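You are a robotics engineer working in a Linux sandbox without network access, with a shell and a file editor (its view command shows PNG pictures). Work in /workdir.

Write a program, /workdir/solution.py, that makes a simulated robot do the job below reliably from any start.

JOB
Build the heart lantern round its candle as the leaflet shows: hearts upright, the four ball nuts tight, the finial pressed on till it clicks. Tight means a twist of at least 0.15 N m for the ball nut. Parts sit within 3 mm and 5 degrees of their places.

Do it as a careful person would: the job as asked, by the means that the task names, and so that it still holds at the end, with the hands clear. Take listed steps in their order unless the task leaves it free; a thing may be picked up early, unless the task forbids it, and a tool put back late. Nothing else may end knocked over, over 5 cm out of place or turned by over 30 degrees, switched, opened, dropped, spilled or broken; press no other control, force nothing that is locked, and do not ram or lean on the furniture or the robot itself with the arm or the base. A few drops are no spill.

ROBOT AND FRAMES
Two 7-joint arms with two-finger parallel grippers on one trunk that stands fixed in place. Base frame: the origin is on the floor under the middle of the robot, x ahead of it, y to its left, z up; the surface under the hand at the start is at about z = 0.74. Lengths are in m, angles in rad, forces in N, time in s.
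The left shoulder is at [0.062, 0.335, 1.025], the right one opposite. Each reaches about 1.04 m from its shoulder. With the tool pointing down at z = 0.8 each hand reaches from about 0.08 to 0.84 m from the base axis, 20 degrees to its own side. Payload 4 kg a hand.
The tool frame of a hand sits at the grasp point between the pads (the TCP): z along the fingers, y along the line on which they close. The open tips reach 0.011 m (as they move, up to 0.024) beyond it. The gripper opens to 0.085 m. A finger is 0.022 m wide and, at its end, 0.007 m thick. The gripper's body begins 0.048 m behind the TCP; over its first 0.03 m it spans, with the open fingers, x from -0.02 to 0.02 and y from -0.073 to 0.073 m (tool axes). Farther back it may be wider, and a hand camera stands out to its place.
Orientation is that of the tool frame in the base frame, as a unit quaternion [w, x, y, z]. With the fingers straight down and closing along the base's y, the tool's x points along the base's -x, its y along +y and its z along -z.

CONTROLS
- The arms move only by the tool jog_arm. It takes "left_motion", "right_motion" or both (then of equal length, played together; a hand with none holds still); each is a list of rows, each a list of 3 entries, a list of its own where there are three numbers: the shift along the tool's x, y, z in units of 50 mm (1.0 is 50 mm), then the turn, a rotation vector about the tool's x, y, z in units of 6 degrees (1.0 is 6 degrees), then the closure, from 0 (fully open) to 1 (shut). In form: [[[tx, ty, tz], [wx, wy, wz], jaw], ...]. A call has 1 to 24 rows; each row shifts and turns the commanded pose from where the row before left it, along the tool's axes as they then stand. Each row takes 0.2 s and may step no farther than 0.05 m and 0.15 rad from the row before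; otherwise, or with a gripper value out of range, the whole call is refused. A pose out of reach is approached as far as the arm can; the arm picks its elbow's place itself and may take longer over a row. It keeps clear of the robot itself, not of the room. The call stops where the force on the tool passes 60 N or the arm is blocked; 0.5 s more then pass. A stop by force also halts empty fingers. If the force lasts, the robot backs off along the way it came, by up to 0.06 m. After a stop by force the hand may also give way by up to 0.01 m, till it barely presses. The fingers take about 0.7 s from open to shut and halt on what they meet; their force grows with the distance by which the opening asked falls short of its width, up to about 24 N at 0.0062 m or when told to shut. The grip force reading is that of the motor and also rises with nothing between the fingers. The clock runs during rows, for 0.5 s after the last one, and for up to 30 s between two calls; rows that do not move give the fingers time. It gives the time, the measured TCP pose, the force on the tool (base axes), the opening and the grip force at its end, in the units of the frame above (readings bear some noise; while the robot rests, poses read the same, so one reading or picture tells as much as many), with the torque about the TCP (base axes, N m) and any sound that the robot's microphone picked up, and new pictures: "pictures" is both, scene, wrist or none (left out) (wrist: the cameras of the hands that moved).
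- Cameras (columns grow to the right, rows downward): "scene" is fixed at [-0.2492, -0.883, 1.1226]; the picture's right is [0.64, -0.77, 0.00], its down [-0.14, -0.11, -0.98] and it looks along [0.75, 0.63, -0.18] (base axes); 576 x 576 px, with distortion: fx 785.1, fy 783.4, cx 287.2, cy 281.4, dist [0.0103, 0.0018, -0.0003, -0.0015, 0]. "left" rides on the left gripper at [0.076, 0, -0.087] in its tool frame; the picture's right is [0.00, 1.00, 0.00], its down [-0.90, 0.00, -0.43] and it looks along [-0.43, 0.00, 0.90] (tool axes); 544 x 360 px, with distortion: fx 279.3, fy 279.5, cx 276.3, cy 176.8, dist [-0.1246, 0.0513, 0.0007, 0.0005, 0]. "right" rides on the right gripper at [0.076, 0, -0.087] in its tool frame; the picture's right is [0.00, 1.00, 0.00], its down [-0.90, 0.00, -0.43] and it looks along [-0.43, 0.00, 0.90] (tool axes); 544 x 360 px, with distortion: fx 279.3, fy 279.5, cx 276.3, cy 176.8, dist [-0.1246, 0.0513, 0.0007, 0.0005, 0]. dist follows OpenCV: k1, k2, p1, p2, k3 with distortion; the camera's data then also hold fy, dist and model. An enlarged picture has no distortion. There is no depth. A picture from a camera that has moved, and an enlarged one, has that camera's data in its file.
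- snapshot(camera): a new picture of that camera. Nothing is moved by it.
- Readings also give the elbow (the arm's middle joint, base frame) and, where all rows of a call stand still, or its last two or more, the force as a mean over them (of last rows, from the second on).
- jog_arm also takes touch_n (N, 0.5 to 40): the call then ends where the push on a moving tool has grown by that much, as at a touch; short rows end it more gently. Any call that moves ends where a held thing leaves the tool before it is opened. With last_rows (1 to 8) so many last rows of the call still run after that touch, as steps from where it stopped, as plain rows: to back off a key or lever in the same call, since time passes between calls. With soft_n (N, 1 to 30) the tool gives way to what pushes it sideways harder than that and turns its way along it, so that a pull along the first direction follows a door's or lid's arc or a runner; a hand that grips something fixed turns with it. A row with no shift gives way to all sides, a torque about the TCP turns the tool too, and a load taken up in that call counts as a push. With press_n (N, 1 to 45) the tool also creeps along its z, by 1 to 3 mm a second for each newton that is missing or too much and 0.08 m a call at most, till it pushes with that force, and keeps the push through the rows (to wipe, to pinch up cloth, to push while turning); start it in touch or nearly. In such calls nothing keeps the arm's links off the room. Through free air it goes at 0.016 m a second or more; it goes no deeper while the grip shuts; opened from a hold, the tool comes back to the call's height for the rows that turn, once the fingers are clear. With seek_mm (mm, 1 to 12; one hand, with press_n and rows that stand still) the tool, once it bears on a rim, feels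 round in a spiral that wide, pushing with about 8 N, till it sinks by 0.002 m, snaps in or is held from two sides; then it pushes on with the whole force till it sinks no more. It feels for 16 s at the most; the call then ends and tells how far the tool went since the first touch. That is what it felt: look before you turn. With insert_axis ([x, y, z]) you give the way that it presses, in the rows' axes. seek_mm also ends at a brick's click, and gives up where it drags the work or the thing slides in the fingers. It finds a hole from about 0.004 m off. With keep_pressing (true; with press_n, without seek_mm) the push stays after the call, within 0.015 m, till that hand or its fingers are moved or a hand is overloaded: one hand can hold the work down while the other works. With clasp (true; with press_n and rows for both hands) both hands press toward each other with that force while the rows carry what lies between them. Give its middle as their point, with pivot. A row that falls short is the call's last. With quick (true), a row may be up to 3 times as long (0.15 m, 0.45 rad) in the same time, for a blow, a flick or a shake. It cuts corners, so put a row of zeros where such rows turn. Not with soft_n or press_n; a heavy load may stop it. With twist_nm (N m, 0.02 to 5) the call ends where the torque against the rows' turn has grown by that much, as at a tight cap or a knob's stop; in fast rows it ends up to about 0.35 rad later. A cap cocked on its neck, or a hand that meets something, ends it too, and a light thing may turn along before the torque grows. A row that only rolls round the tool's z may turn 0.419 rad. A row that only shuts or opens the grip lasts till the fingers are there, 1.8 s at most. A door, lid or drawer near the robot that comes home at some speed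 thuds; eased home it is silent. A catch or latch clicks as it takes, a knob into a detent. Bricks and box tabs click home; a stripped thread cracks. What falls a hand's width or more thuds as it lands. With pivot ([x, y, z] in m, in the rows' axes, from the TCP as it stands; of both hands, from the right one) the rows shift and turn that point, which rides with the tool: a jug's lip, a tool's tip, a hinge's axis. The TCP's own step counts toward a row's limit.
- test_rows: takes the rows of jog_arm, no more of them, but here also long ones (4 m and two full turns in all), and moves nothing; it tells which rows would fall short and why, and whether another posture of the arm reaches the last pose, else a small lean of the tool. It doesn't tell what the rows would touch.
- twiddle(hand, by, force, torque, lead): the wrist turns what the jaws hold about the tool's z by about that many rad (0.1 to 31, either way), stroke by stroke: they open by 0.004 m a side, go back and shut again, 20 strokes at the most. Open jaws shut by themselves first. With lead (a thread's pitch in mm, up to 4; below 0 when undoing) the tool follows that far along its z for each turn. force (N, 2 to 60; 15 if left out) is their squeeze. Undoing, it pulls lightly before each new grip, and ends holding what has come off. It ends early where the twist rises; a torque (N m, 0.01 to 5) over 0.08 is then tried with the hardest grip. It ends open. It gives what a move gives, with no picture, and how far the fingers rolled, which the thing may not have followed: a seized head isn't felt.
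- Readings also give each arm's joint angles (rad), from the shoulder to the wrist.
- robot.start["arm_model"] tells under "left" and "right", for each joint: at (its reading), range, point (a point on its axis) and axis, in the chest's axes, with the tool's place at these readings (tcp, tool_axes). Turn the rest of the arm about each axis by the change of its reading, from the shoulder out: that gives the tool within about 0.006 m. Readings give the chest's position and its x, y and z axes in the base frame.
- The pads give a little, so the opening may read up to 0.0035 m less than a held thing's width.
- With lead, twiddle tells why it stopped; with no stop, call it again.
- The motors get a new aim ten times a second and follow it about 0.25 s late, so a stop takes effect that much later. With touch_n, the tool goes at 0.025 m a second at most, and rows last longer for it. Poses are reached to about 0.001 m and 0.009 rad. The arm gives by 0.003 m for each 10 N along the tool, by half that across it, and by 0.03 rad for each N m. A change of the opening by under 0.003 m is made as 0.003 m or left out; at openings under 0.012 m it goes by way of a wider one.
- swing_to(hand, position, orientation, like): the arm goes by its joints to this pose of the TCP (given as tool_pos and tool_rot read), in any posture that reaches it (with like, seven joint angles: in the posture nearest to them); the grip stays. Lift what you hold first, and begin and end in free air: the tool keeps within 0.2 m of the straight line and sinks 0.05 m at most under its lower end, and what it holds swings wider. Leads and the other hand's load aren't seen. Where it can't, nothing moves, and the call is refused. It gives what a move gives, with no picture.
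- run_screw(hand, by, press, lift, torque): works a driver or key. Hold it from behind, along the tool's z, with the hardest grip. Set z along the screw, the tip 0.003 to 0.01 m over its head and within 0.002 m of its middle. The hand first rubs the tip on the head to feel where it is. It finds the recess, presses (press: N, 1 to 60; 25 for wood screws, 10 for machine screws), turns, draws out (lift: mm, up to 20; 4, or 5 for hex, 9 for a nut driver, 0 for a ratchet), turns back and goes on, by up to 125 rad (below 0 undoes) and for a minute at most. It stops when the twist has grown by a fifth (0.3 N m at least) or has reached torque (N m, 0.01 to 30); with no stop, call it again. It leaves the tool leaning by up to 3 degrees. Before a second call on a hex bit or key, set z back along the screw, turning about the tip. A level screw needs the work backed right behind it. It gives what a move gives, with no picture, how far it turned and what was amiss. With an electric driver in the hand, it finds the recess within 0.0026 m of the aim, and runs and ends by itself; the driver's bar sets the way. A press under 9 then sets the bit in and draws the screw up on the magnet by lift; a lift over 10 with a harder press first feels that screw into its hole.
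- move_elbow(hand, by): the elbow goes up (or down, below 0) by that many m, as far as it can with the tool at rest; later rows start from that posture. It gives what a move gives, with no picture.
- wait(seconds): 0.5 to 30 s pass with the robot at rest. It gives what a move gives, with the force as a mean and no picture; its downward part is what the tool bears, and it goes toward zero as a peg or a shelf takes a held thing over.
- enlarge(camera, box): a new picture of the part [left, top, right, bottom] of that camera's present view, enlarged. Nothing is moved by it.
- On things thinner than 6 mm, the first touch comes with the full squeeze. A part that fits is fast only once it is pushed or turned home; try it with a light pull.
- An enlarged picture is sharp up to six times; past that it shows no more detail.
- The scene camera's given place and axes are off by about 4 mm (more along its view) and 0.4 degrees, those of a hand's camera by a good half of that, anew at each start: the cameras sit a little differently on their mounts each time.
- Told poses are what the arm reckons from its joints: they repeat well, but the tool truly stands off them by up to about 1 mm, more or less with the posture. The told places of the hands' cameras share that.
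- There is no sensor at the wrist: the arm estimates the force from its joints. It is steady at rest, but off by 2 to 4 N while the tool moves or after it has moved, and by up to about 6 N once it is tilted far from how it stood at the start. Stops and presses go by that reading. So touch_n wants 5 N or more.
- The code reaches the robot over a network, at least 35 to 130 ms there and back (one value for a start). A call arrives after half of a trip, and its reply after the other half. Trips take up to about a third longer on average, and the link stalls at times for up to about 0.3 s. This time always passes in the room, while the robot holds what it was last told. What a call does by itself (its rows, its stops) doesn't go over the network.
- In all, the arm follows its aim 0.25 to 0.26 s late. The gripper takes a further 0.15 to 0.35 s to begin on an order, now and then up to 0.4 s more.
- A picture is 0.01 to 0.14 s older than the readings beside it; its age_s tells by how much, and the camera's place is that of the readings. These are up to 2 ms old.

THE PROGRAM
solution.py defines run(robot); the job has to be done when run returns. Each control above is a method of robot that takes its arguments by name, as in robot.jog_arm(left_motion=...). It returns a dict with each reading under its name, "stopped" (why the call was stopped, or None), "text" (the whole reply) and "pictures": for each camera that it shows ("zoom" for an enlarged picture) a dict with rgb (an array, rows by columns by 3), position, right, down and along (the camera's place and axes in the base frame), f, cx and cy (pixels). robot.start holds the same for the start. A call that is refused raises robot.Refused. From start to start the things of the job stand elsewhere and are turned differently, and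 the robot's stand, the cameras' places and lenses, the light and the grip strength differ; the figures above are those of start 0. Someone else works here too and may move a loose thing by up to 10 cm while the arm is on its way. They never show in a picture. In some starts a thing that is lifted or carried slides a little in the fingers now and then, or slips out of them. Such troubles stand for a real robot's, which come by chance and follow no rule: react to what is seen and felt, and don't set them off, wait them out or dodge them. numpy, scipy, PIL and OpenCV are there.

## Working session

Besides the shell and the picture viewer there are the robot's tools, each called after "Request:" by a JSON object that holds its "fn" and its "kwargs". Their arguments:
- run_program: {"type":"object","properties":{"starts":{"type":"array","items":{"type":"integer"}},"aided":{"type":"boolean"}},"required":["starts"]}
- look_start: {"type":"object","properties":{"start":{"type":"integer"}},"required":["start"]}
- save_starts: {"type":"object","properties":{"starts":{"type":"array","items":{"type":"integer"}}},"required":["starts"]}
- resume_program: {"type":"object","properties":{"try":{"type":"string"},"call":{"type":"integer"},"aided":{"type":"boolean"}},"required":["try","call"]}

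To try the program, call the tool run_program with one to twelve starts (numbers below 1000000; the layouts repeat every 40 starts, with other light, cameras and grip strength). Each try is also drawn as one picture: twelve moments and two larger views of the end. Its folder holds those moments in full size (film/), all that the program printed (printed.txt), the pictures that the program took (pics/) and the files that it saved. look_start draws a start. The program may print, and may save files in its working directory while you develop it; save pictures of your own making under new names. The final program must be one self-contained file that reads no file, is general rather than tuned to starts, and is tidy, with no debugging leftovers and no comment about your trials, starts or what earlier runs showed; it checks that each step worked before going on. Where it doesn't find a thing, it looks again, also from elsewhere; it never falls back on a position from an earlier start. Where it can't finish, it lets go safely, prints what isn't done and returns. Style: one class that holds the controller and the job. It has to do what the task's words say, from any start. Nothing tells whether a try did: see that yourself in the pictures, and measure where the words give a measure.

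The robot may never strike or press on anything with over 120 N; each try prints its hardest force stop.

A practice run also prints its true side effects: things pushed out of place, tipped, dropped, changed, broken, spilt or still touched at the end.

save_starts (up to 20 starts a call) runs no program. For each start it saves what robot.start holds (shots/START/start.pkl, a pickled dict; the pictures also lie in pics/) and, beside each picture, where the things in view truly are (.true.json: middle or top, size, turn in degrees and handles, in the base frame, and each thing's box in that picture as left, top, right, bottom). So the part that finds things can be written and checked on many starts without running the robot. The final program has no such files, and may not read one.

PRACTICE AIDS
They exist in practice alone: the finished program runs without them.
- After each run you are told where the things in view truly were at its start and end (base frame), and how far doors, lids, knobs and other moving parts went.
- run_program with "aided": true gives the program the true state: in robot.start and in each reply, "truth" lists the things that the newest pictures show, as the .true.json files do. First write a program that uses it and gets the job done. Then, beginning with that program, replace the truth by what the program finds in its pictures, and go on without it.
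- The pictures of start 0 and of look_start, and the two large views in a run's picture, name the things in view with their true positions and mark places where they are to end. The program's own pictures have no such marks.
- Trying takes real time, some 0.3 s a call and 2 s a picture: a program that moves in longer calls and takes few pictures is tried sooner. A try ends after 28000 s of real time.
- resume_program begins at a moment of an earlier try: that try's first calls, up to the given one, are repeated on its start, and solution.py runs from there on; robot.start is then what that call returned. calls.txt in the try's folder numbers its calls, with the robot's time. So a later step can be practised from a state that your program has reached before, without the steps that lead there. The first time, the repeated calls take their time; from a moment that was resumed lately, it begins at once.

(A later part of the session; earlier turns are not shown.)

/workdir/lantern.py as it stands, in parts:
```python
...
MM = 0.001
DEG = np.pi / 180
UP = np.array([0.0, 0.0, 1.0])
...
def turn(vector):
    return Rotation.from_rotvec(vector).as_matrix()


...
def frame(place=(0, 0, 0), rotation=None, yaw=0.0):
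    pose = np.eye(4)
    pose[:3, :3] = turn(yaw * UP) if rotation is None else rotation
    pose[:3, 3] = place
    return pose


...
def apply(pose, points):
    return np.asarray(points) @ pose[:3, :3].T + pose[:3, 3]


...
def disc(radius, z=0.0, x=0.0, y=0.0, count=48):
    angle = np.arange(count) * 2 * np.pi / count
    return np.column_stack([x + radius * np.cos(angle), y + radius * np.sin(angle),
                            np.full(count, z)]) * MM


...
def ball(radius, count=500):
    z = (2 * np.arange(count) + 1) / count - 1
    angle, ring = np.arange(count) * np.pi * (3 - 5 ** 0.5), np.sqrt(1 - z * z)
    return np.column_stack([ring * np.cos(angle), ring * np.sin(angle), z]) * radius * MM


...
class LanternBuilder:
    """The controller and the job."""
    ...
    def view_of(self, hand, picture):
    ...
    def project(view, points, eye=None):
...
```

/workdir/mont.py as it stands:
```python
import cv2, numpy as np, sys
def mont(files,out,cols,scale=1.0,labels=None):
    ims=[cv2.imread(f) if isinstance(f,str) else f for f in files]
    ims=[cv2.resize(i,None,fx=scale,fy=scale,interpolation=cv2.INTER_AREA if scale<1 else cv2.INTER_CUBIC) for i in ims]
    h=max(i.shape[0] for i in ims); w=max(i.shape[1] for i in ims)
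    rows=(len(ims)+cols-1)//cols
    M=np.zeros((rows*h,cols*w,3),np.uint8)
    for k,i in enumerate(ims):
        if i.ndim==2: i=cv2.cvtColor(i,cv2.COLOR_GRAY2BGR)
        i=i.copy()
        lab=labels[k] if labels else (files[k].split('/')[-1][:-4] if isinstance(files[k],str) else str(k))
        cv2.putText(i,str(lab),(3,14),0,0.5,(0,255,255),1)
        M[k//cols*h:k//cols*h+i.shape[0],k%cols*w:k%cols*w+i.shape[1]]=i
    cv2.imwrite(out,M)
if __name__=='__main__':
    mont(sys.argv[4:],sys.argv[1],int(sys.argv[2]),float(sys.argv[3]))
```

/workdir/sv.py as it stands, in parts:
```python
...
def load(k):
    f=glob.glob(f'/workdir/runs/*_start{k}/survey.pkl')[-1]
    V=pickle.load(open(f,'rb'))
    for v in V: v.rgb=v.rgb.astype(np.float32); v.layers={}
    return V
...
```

View /workdir/v/a.png

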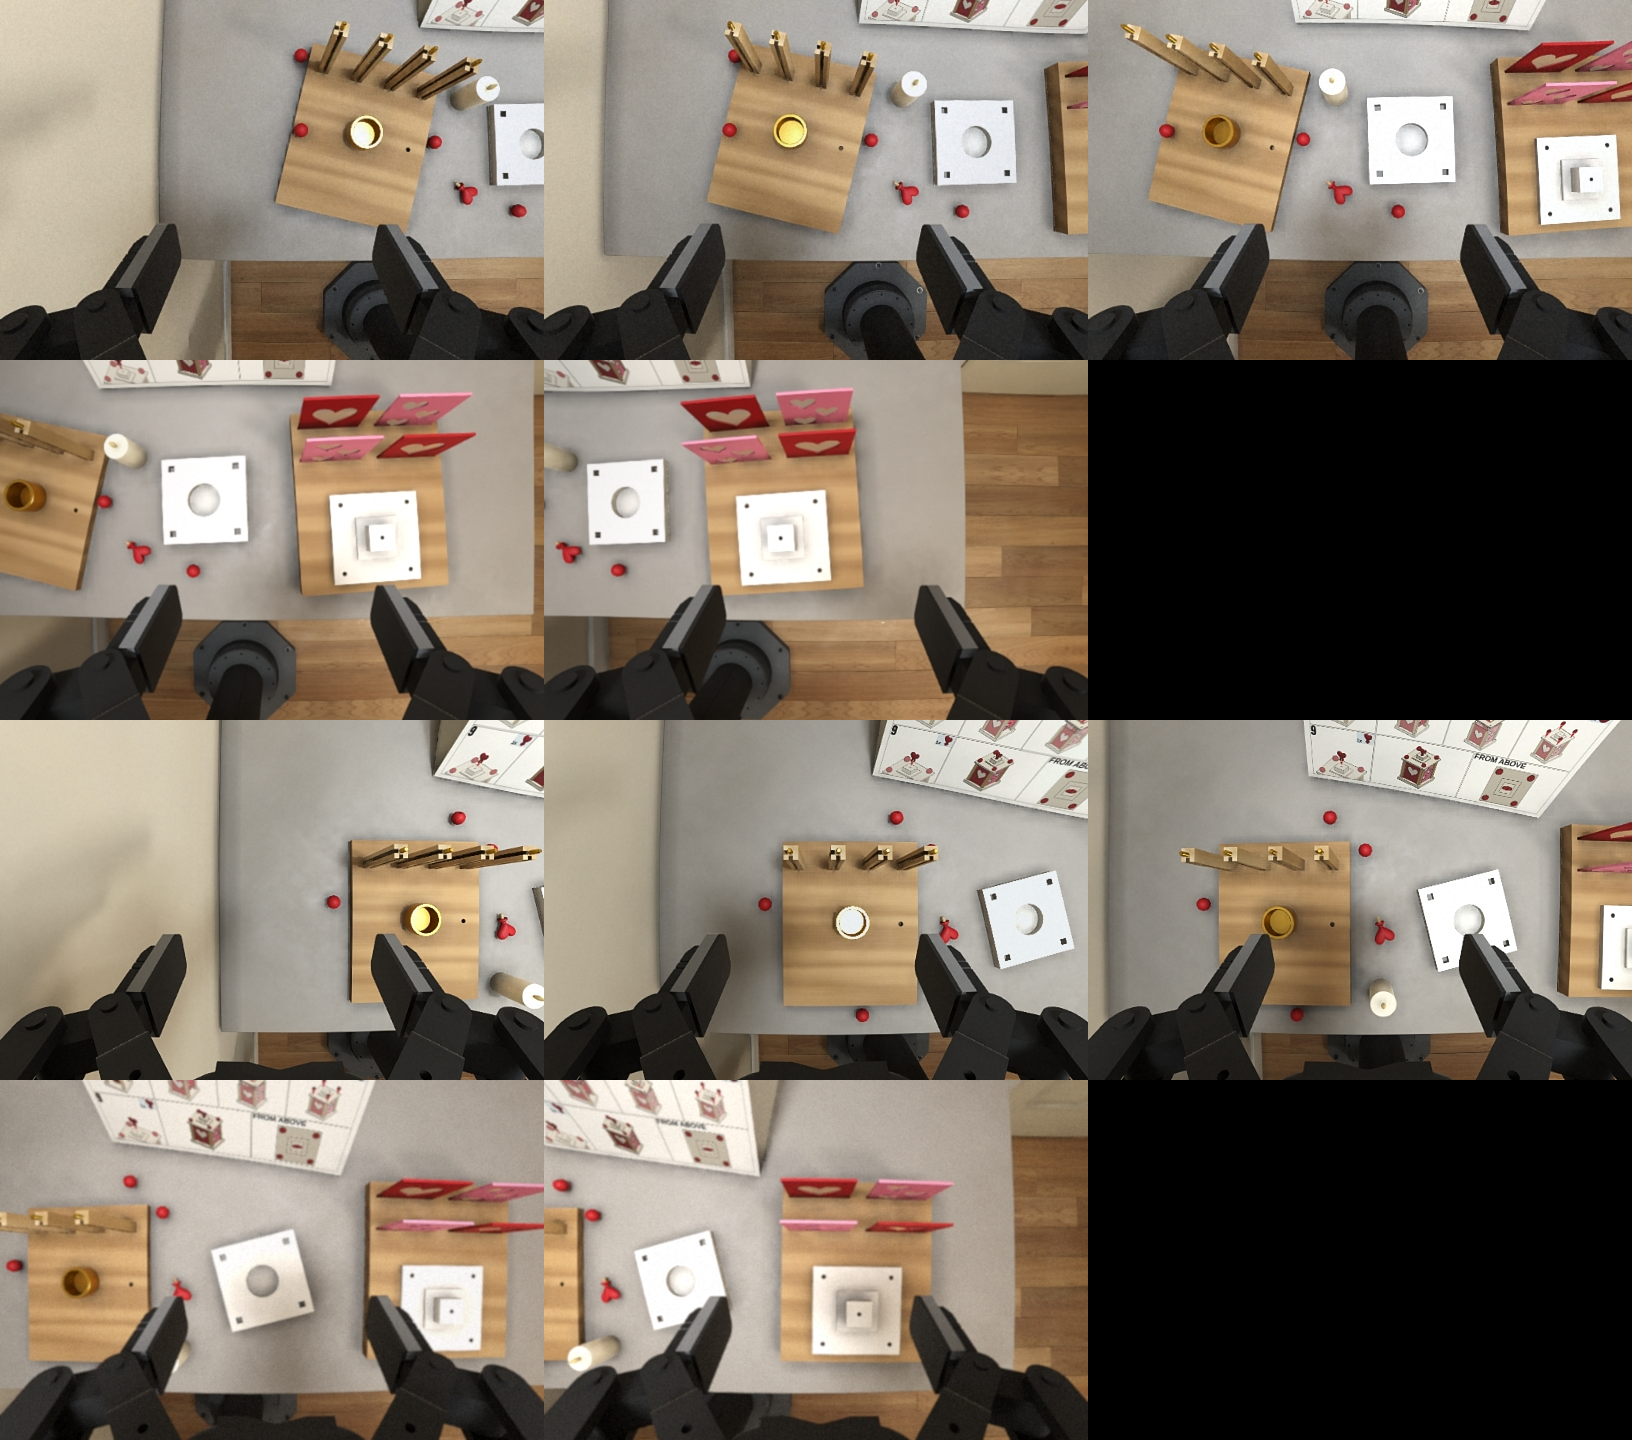

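```bash
cd /workdir && python3 mont.py v/a.png 3 1.0 runs/003_start0/pics/{014,017,022}_zoom.png runs/005_start0/pics/{027,059,062,066,069}_zoom.png runs/006_start1/pics/{050,051,057,058,061,063,073}_zoom.png; python3 mont.py v/b.png 2 1.4 runs/003_start0/pics/00[3456]_zoom.png
```

```text
(no output)
```

View /workdir/v/a.png

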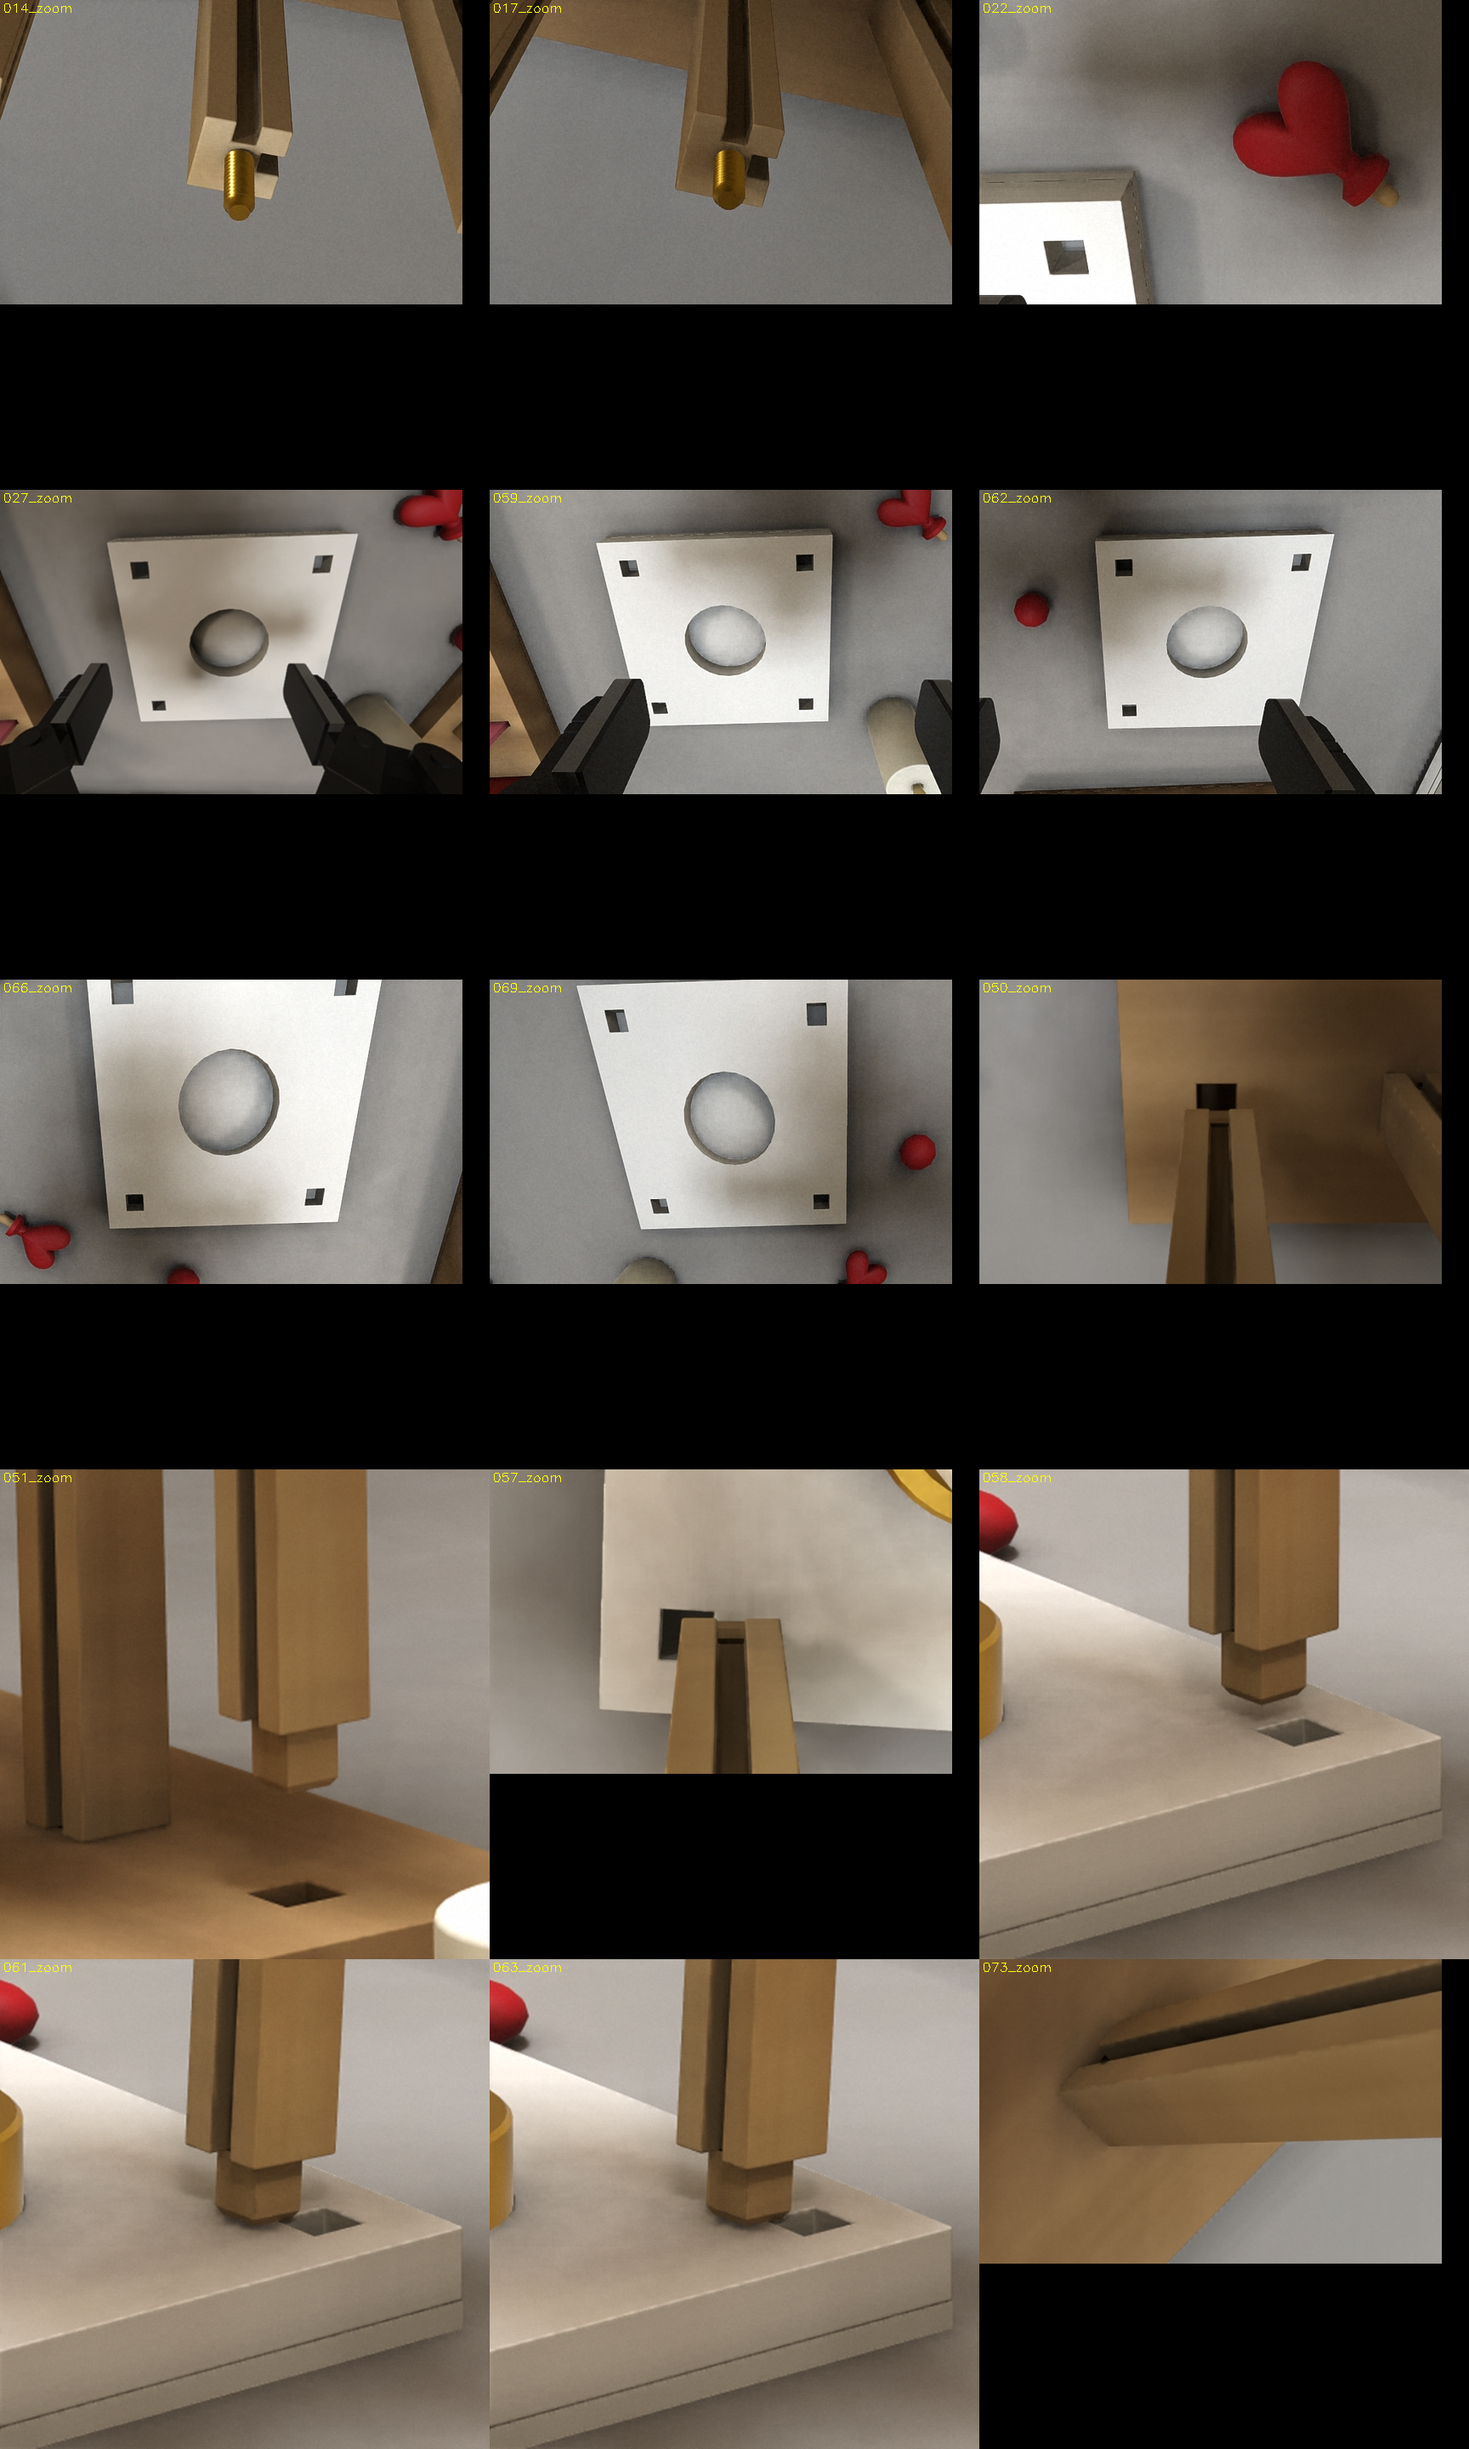

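View /workdir/v/b.png

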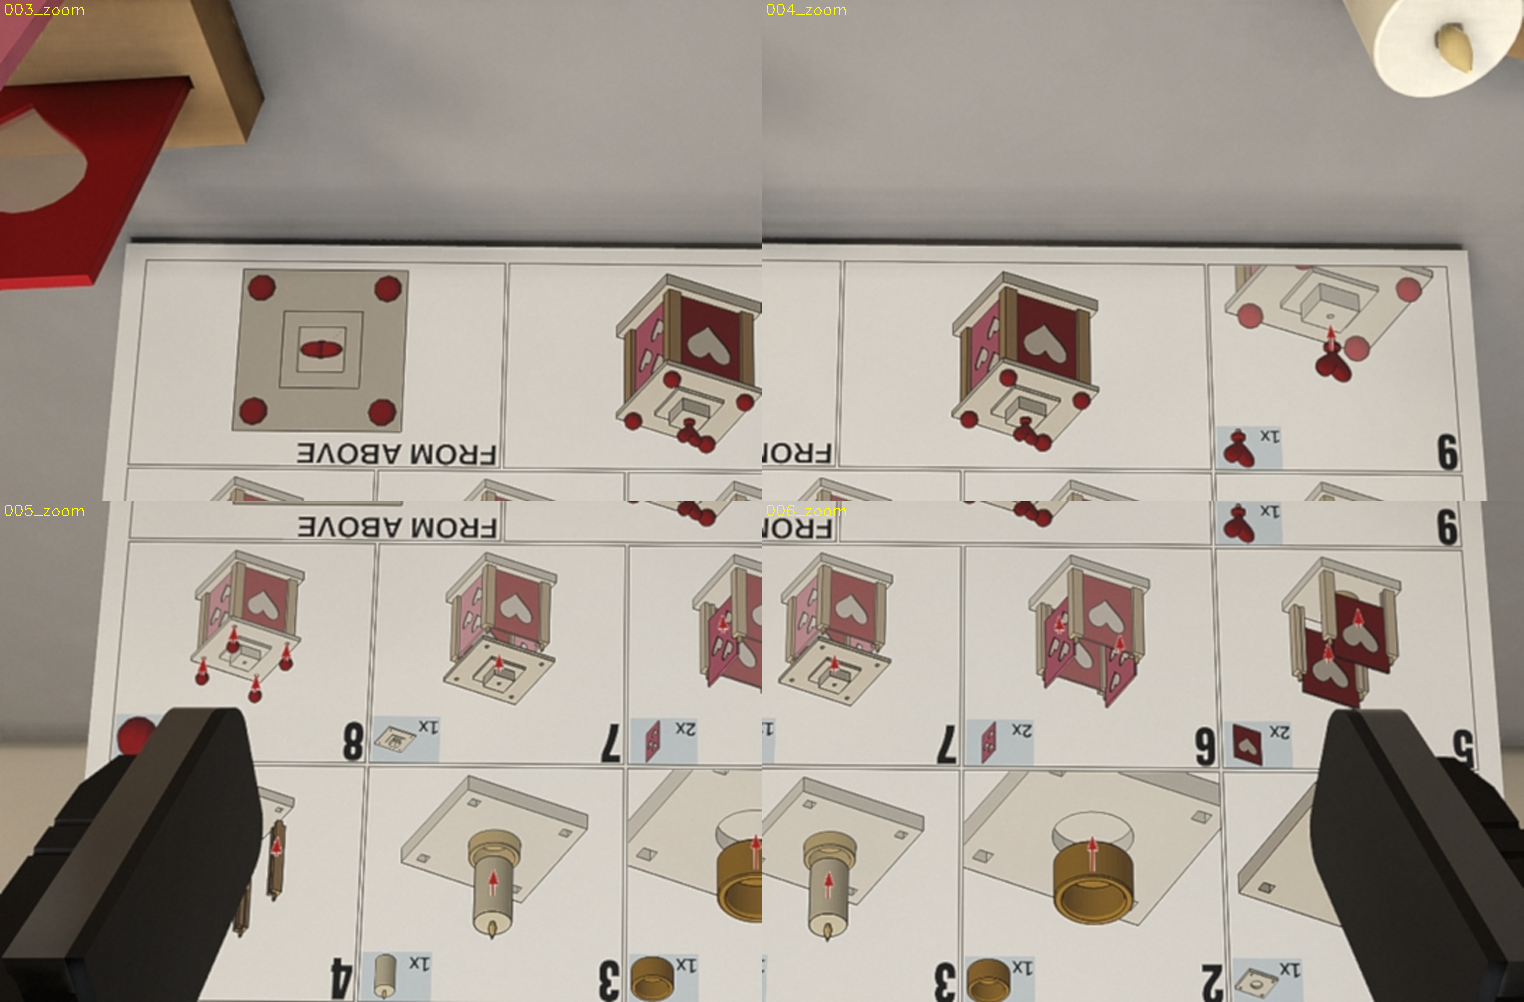

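```bash
cd /workdir && cat > t3.py <<'EOF'
import json,sv
from lantern import *
import lantern
def jview(f):
    d=json.load(open(f[:-4]+'.json')); d['rgb']=cv2.imread(f)[:,:,::-1]
    s=LanternBuilder.__new__(LanternBuilder); s.mount={'left':np.eye(4)}; s.reading={'left_grip_width':0.085}
    return s.view_of('left',d)
def orth(v,c,z,half,res,yaw=0):
    g=np.arange(-half,half,res); X,Y=np.meshgrid(g,g)
    P=apply(frame([c[0],c[1],z],yaw=yaw),np.stack([-Y,-X,0*X],-1))
    u=LanternBuilder.project(v,P).astype(np.float32)
    return cv2.remap(v.rgb[:,:,::-1].astype(np.uint8),u[...,0],u[...,1],cv2.INTER_CUBIC)
def grid(im,step):
    im=im.copy(); n=im.shape[0]//2
    for k in range(-40,41):
        p=int(n+k*step); ov=im.copy(); cv2.line(ov,(p,0),(p,9999),(255,255,0),1); cv2.line(ov,(0,p),(9999,p),(255,255,0),1); im=cv2.addWeighted(ov,.6 if k==0 else .2,im,.4 if k==0 else .8,0)
    return im
if __name__=='__main__':
    v=jview('runs/003_start0/pics/022_zoom.png')
    m=(v.rgb[...,0]>2.2*v.rgb[...,1]); ys,xs=np.nonzero(m)
    ray=v.eye[:3,:3]@np.r_[(np.array([xs.mean(),ys.mean()])-v.middle)/v.focus,1]; c=v.eye[:3,3]+ray*(0.7475-v.eye[2,3])/ray[2]; print(c,v.eye[:3,3])
    a=grid(orth(v,c,0.7475,0.035,0.0001,np.radians(-137)),50)
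    V=sv.load(0)
    b=grid(orth(V[0],(0.59,-0.301),0.778,0.0875,0.00025,np.radians(4)),40)
    cv2.imwrite('v/a.png',np.hstack([a,b]))
    for k in (0,9,11,13):
        print(k,[ (t['name'],t['centre'],t['size'],t['yaw'],t['tilt']) for v in sv.load(k) for t in v.truth or [] if 'finial' in t['name']][:1])
EOF
python3 t3.py
```

```text
[0.56530673 0.10020157 0.7475    ] [0.4839 0.1002 0.938 ]
0 [('heart finial', [0.569, 0.105, 0.747], [0.036, 0.016, 0.047], -39.0, 93)]
9 []
11 []
13 []
```

View /workdir/v/a.png

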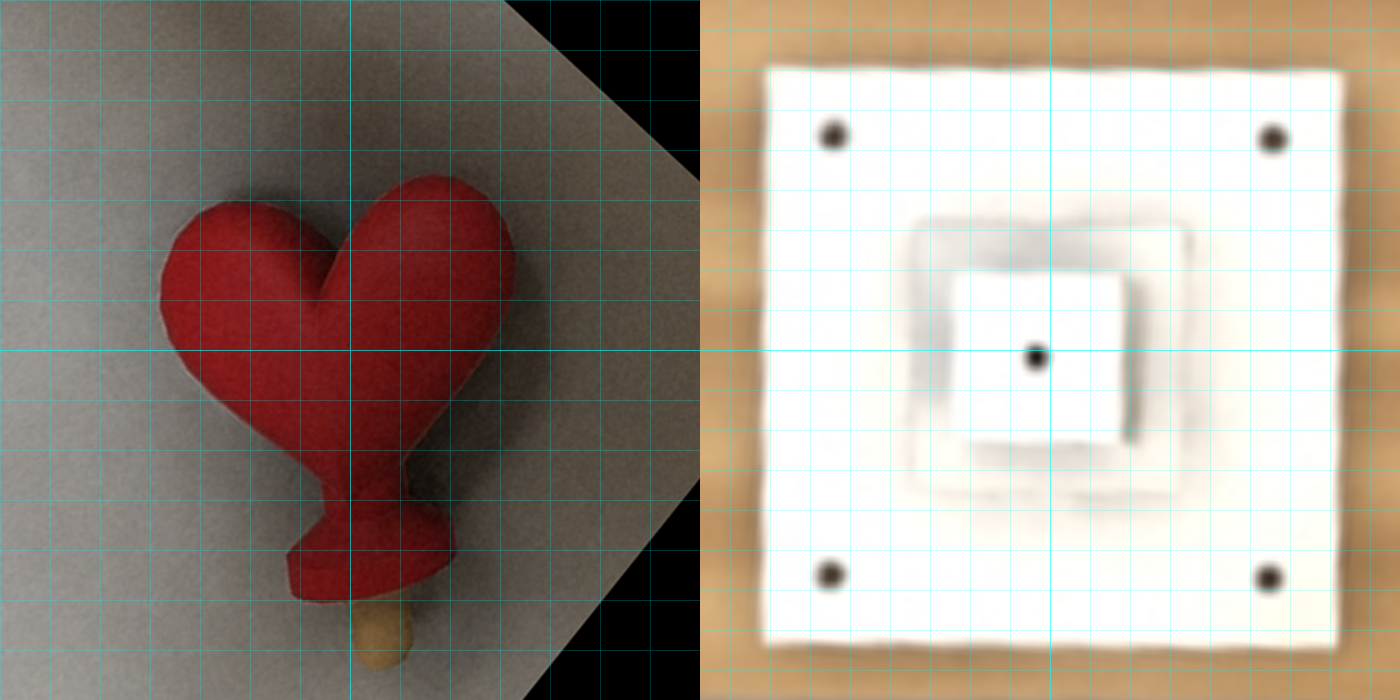

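```bash
cd /workdir && cat > t4.py <<'EOF'
from t3 import *
from scipy.optimize import minimize
v=jview('runs/003_start0/pics/022_zoom.png')
R=v.rgb; m=np.clip(((R[...,0]-R[...,1])/(R.sum(-1)+1)-0.18)/0.2,0,1); m=cv2.GaussianBlur(m,(0,0),1.5)
def clouds(p):
    a,b,c,ang,cx,cz,r,h1,h2,rn=p
    L=[(ball(1,800)*[a,b,c])@turn([0,s*ang*DEG,0]).T+np.array([s*cx,0,cz])*MM for s in(-1,1)]
    return L+[np.vstack([disc(r),disc(r,h1),disc(rn,h2)]),np.vstack([disc(rn,h2),disc(rn,16)])]
def draw(q):
    T=frame([0.565+q[0]*MM,0.1+q[1]*MM,0.748],turn(q[2]*DEG*UP)@turn([93*DEG,0,0]))
    im=np.zeros((m.shape[0]*2,m.shape[1]*2),np.uint8)
    for c in clouds(q[3:]):
        u=(LanternBuilder.project(v,apply(T,c))+.5)*2-.5
        cv2.fillConvexPoly(im,np.int32(cv2.convexHull(np.float32(u))*16),255,cv2.LINE_AA,4)
    return cv2.GaussianBlur(cv2.resize(im,m.shape[::-1],interpolation=cv2.INTER_AREA)/255.,(0,0),1.5),T
q=np.array([14,17,-39,9.5,6,17,30,7,24,8.3,3.5,7.5,4.])
def f(q): return np.r_[(draw(q)[0]-m)[::2,::2].ravel(),(q[4]-6)*.5]
def J(q): 
    f0=f(q); return np.array([(f(q+0.15*e)-f(q-0.15*e))/.3 for e in np.eye(len(q))]).T
r=least_squares(f,q,J,max_nfev=40); print(r.x.round(2),r.cost)
im=R[:,:,::-1].astype(np.uint8).copy(); cs,_=cv2.findContours(np.uint8(draw(r.x)[0]>.5),1,1); cv2.drawContours(im,cs,-1,(0,255,0),1)
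cv2.imwrite('v/a.png',im)
P=np.vstack(clouds(r.x[3:])); print(P.min(0),P.max(0))
EOF
python3 t4.py
```

```text
[ 14.43  16.81 -39.13   9.45   6.09  15.08  37.83   5.53  24.27   7.86
   2.94   5.88   4.15] 18.090517463248336
[-0.0174047  -0.00786196  0.        ] [0.0174055  0.00786196 0.03751109]
```

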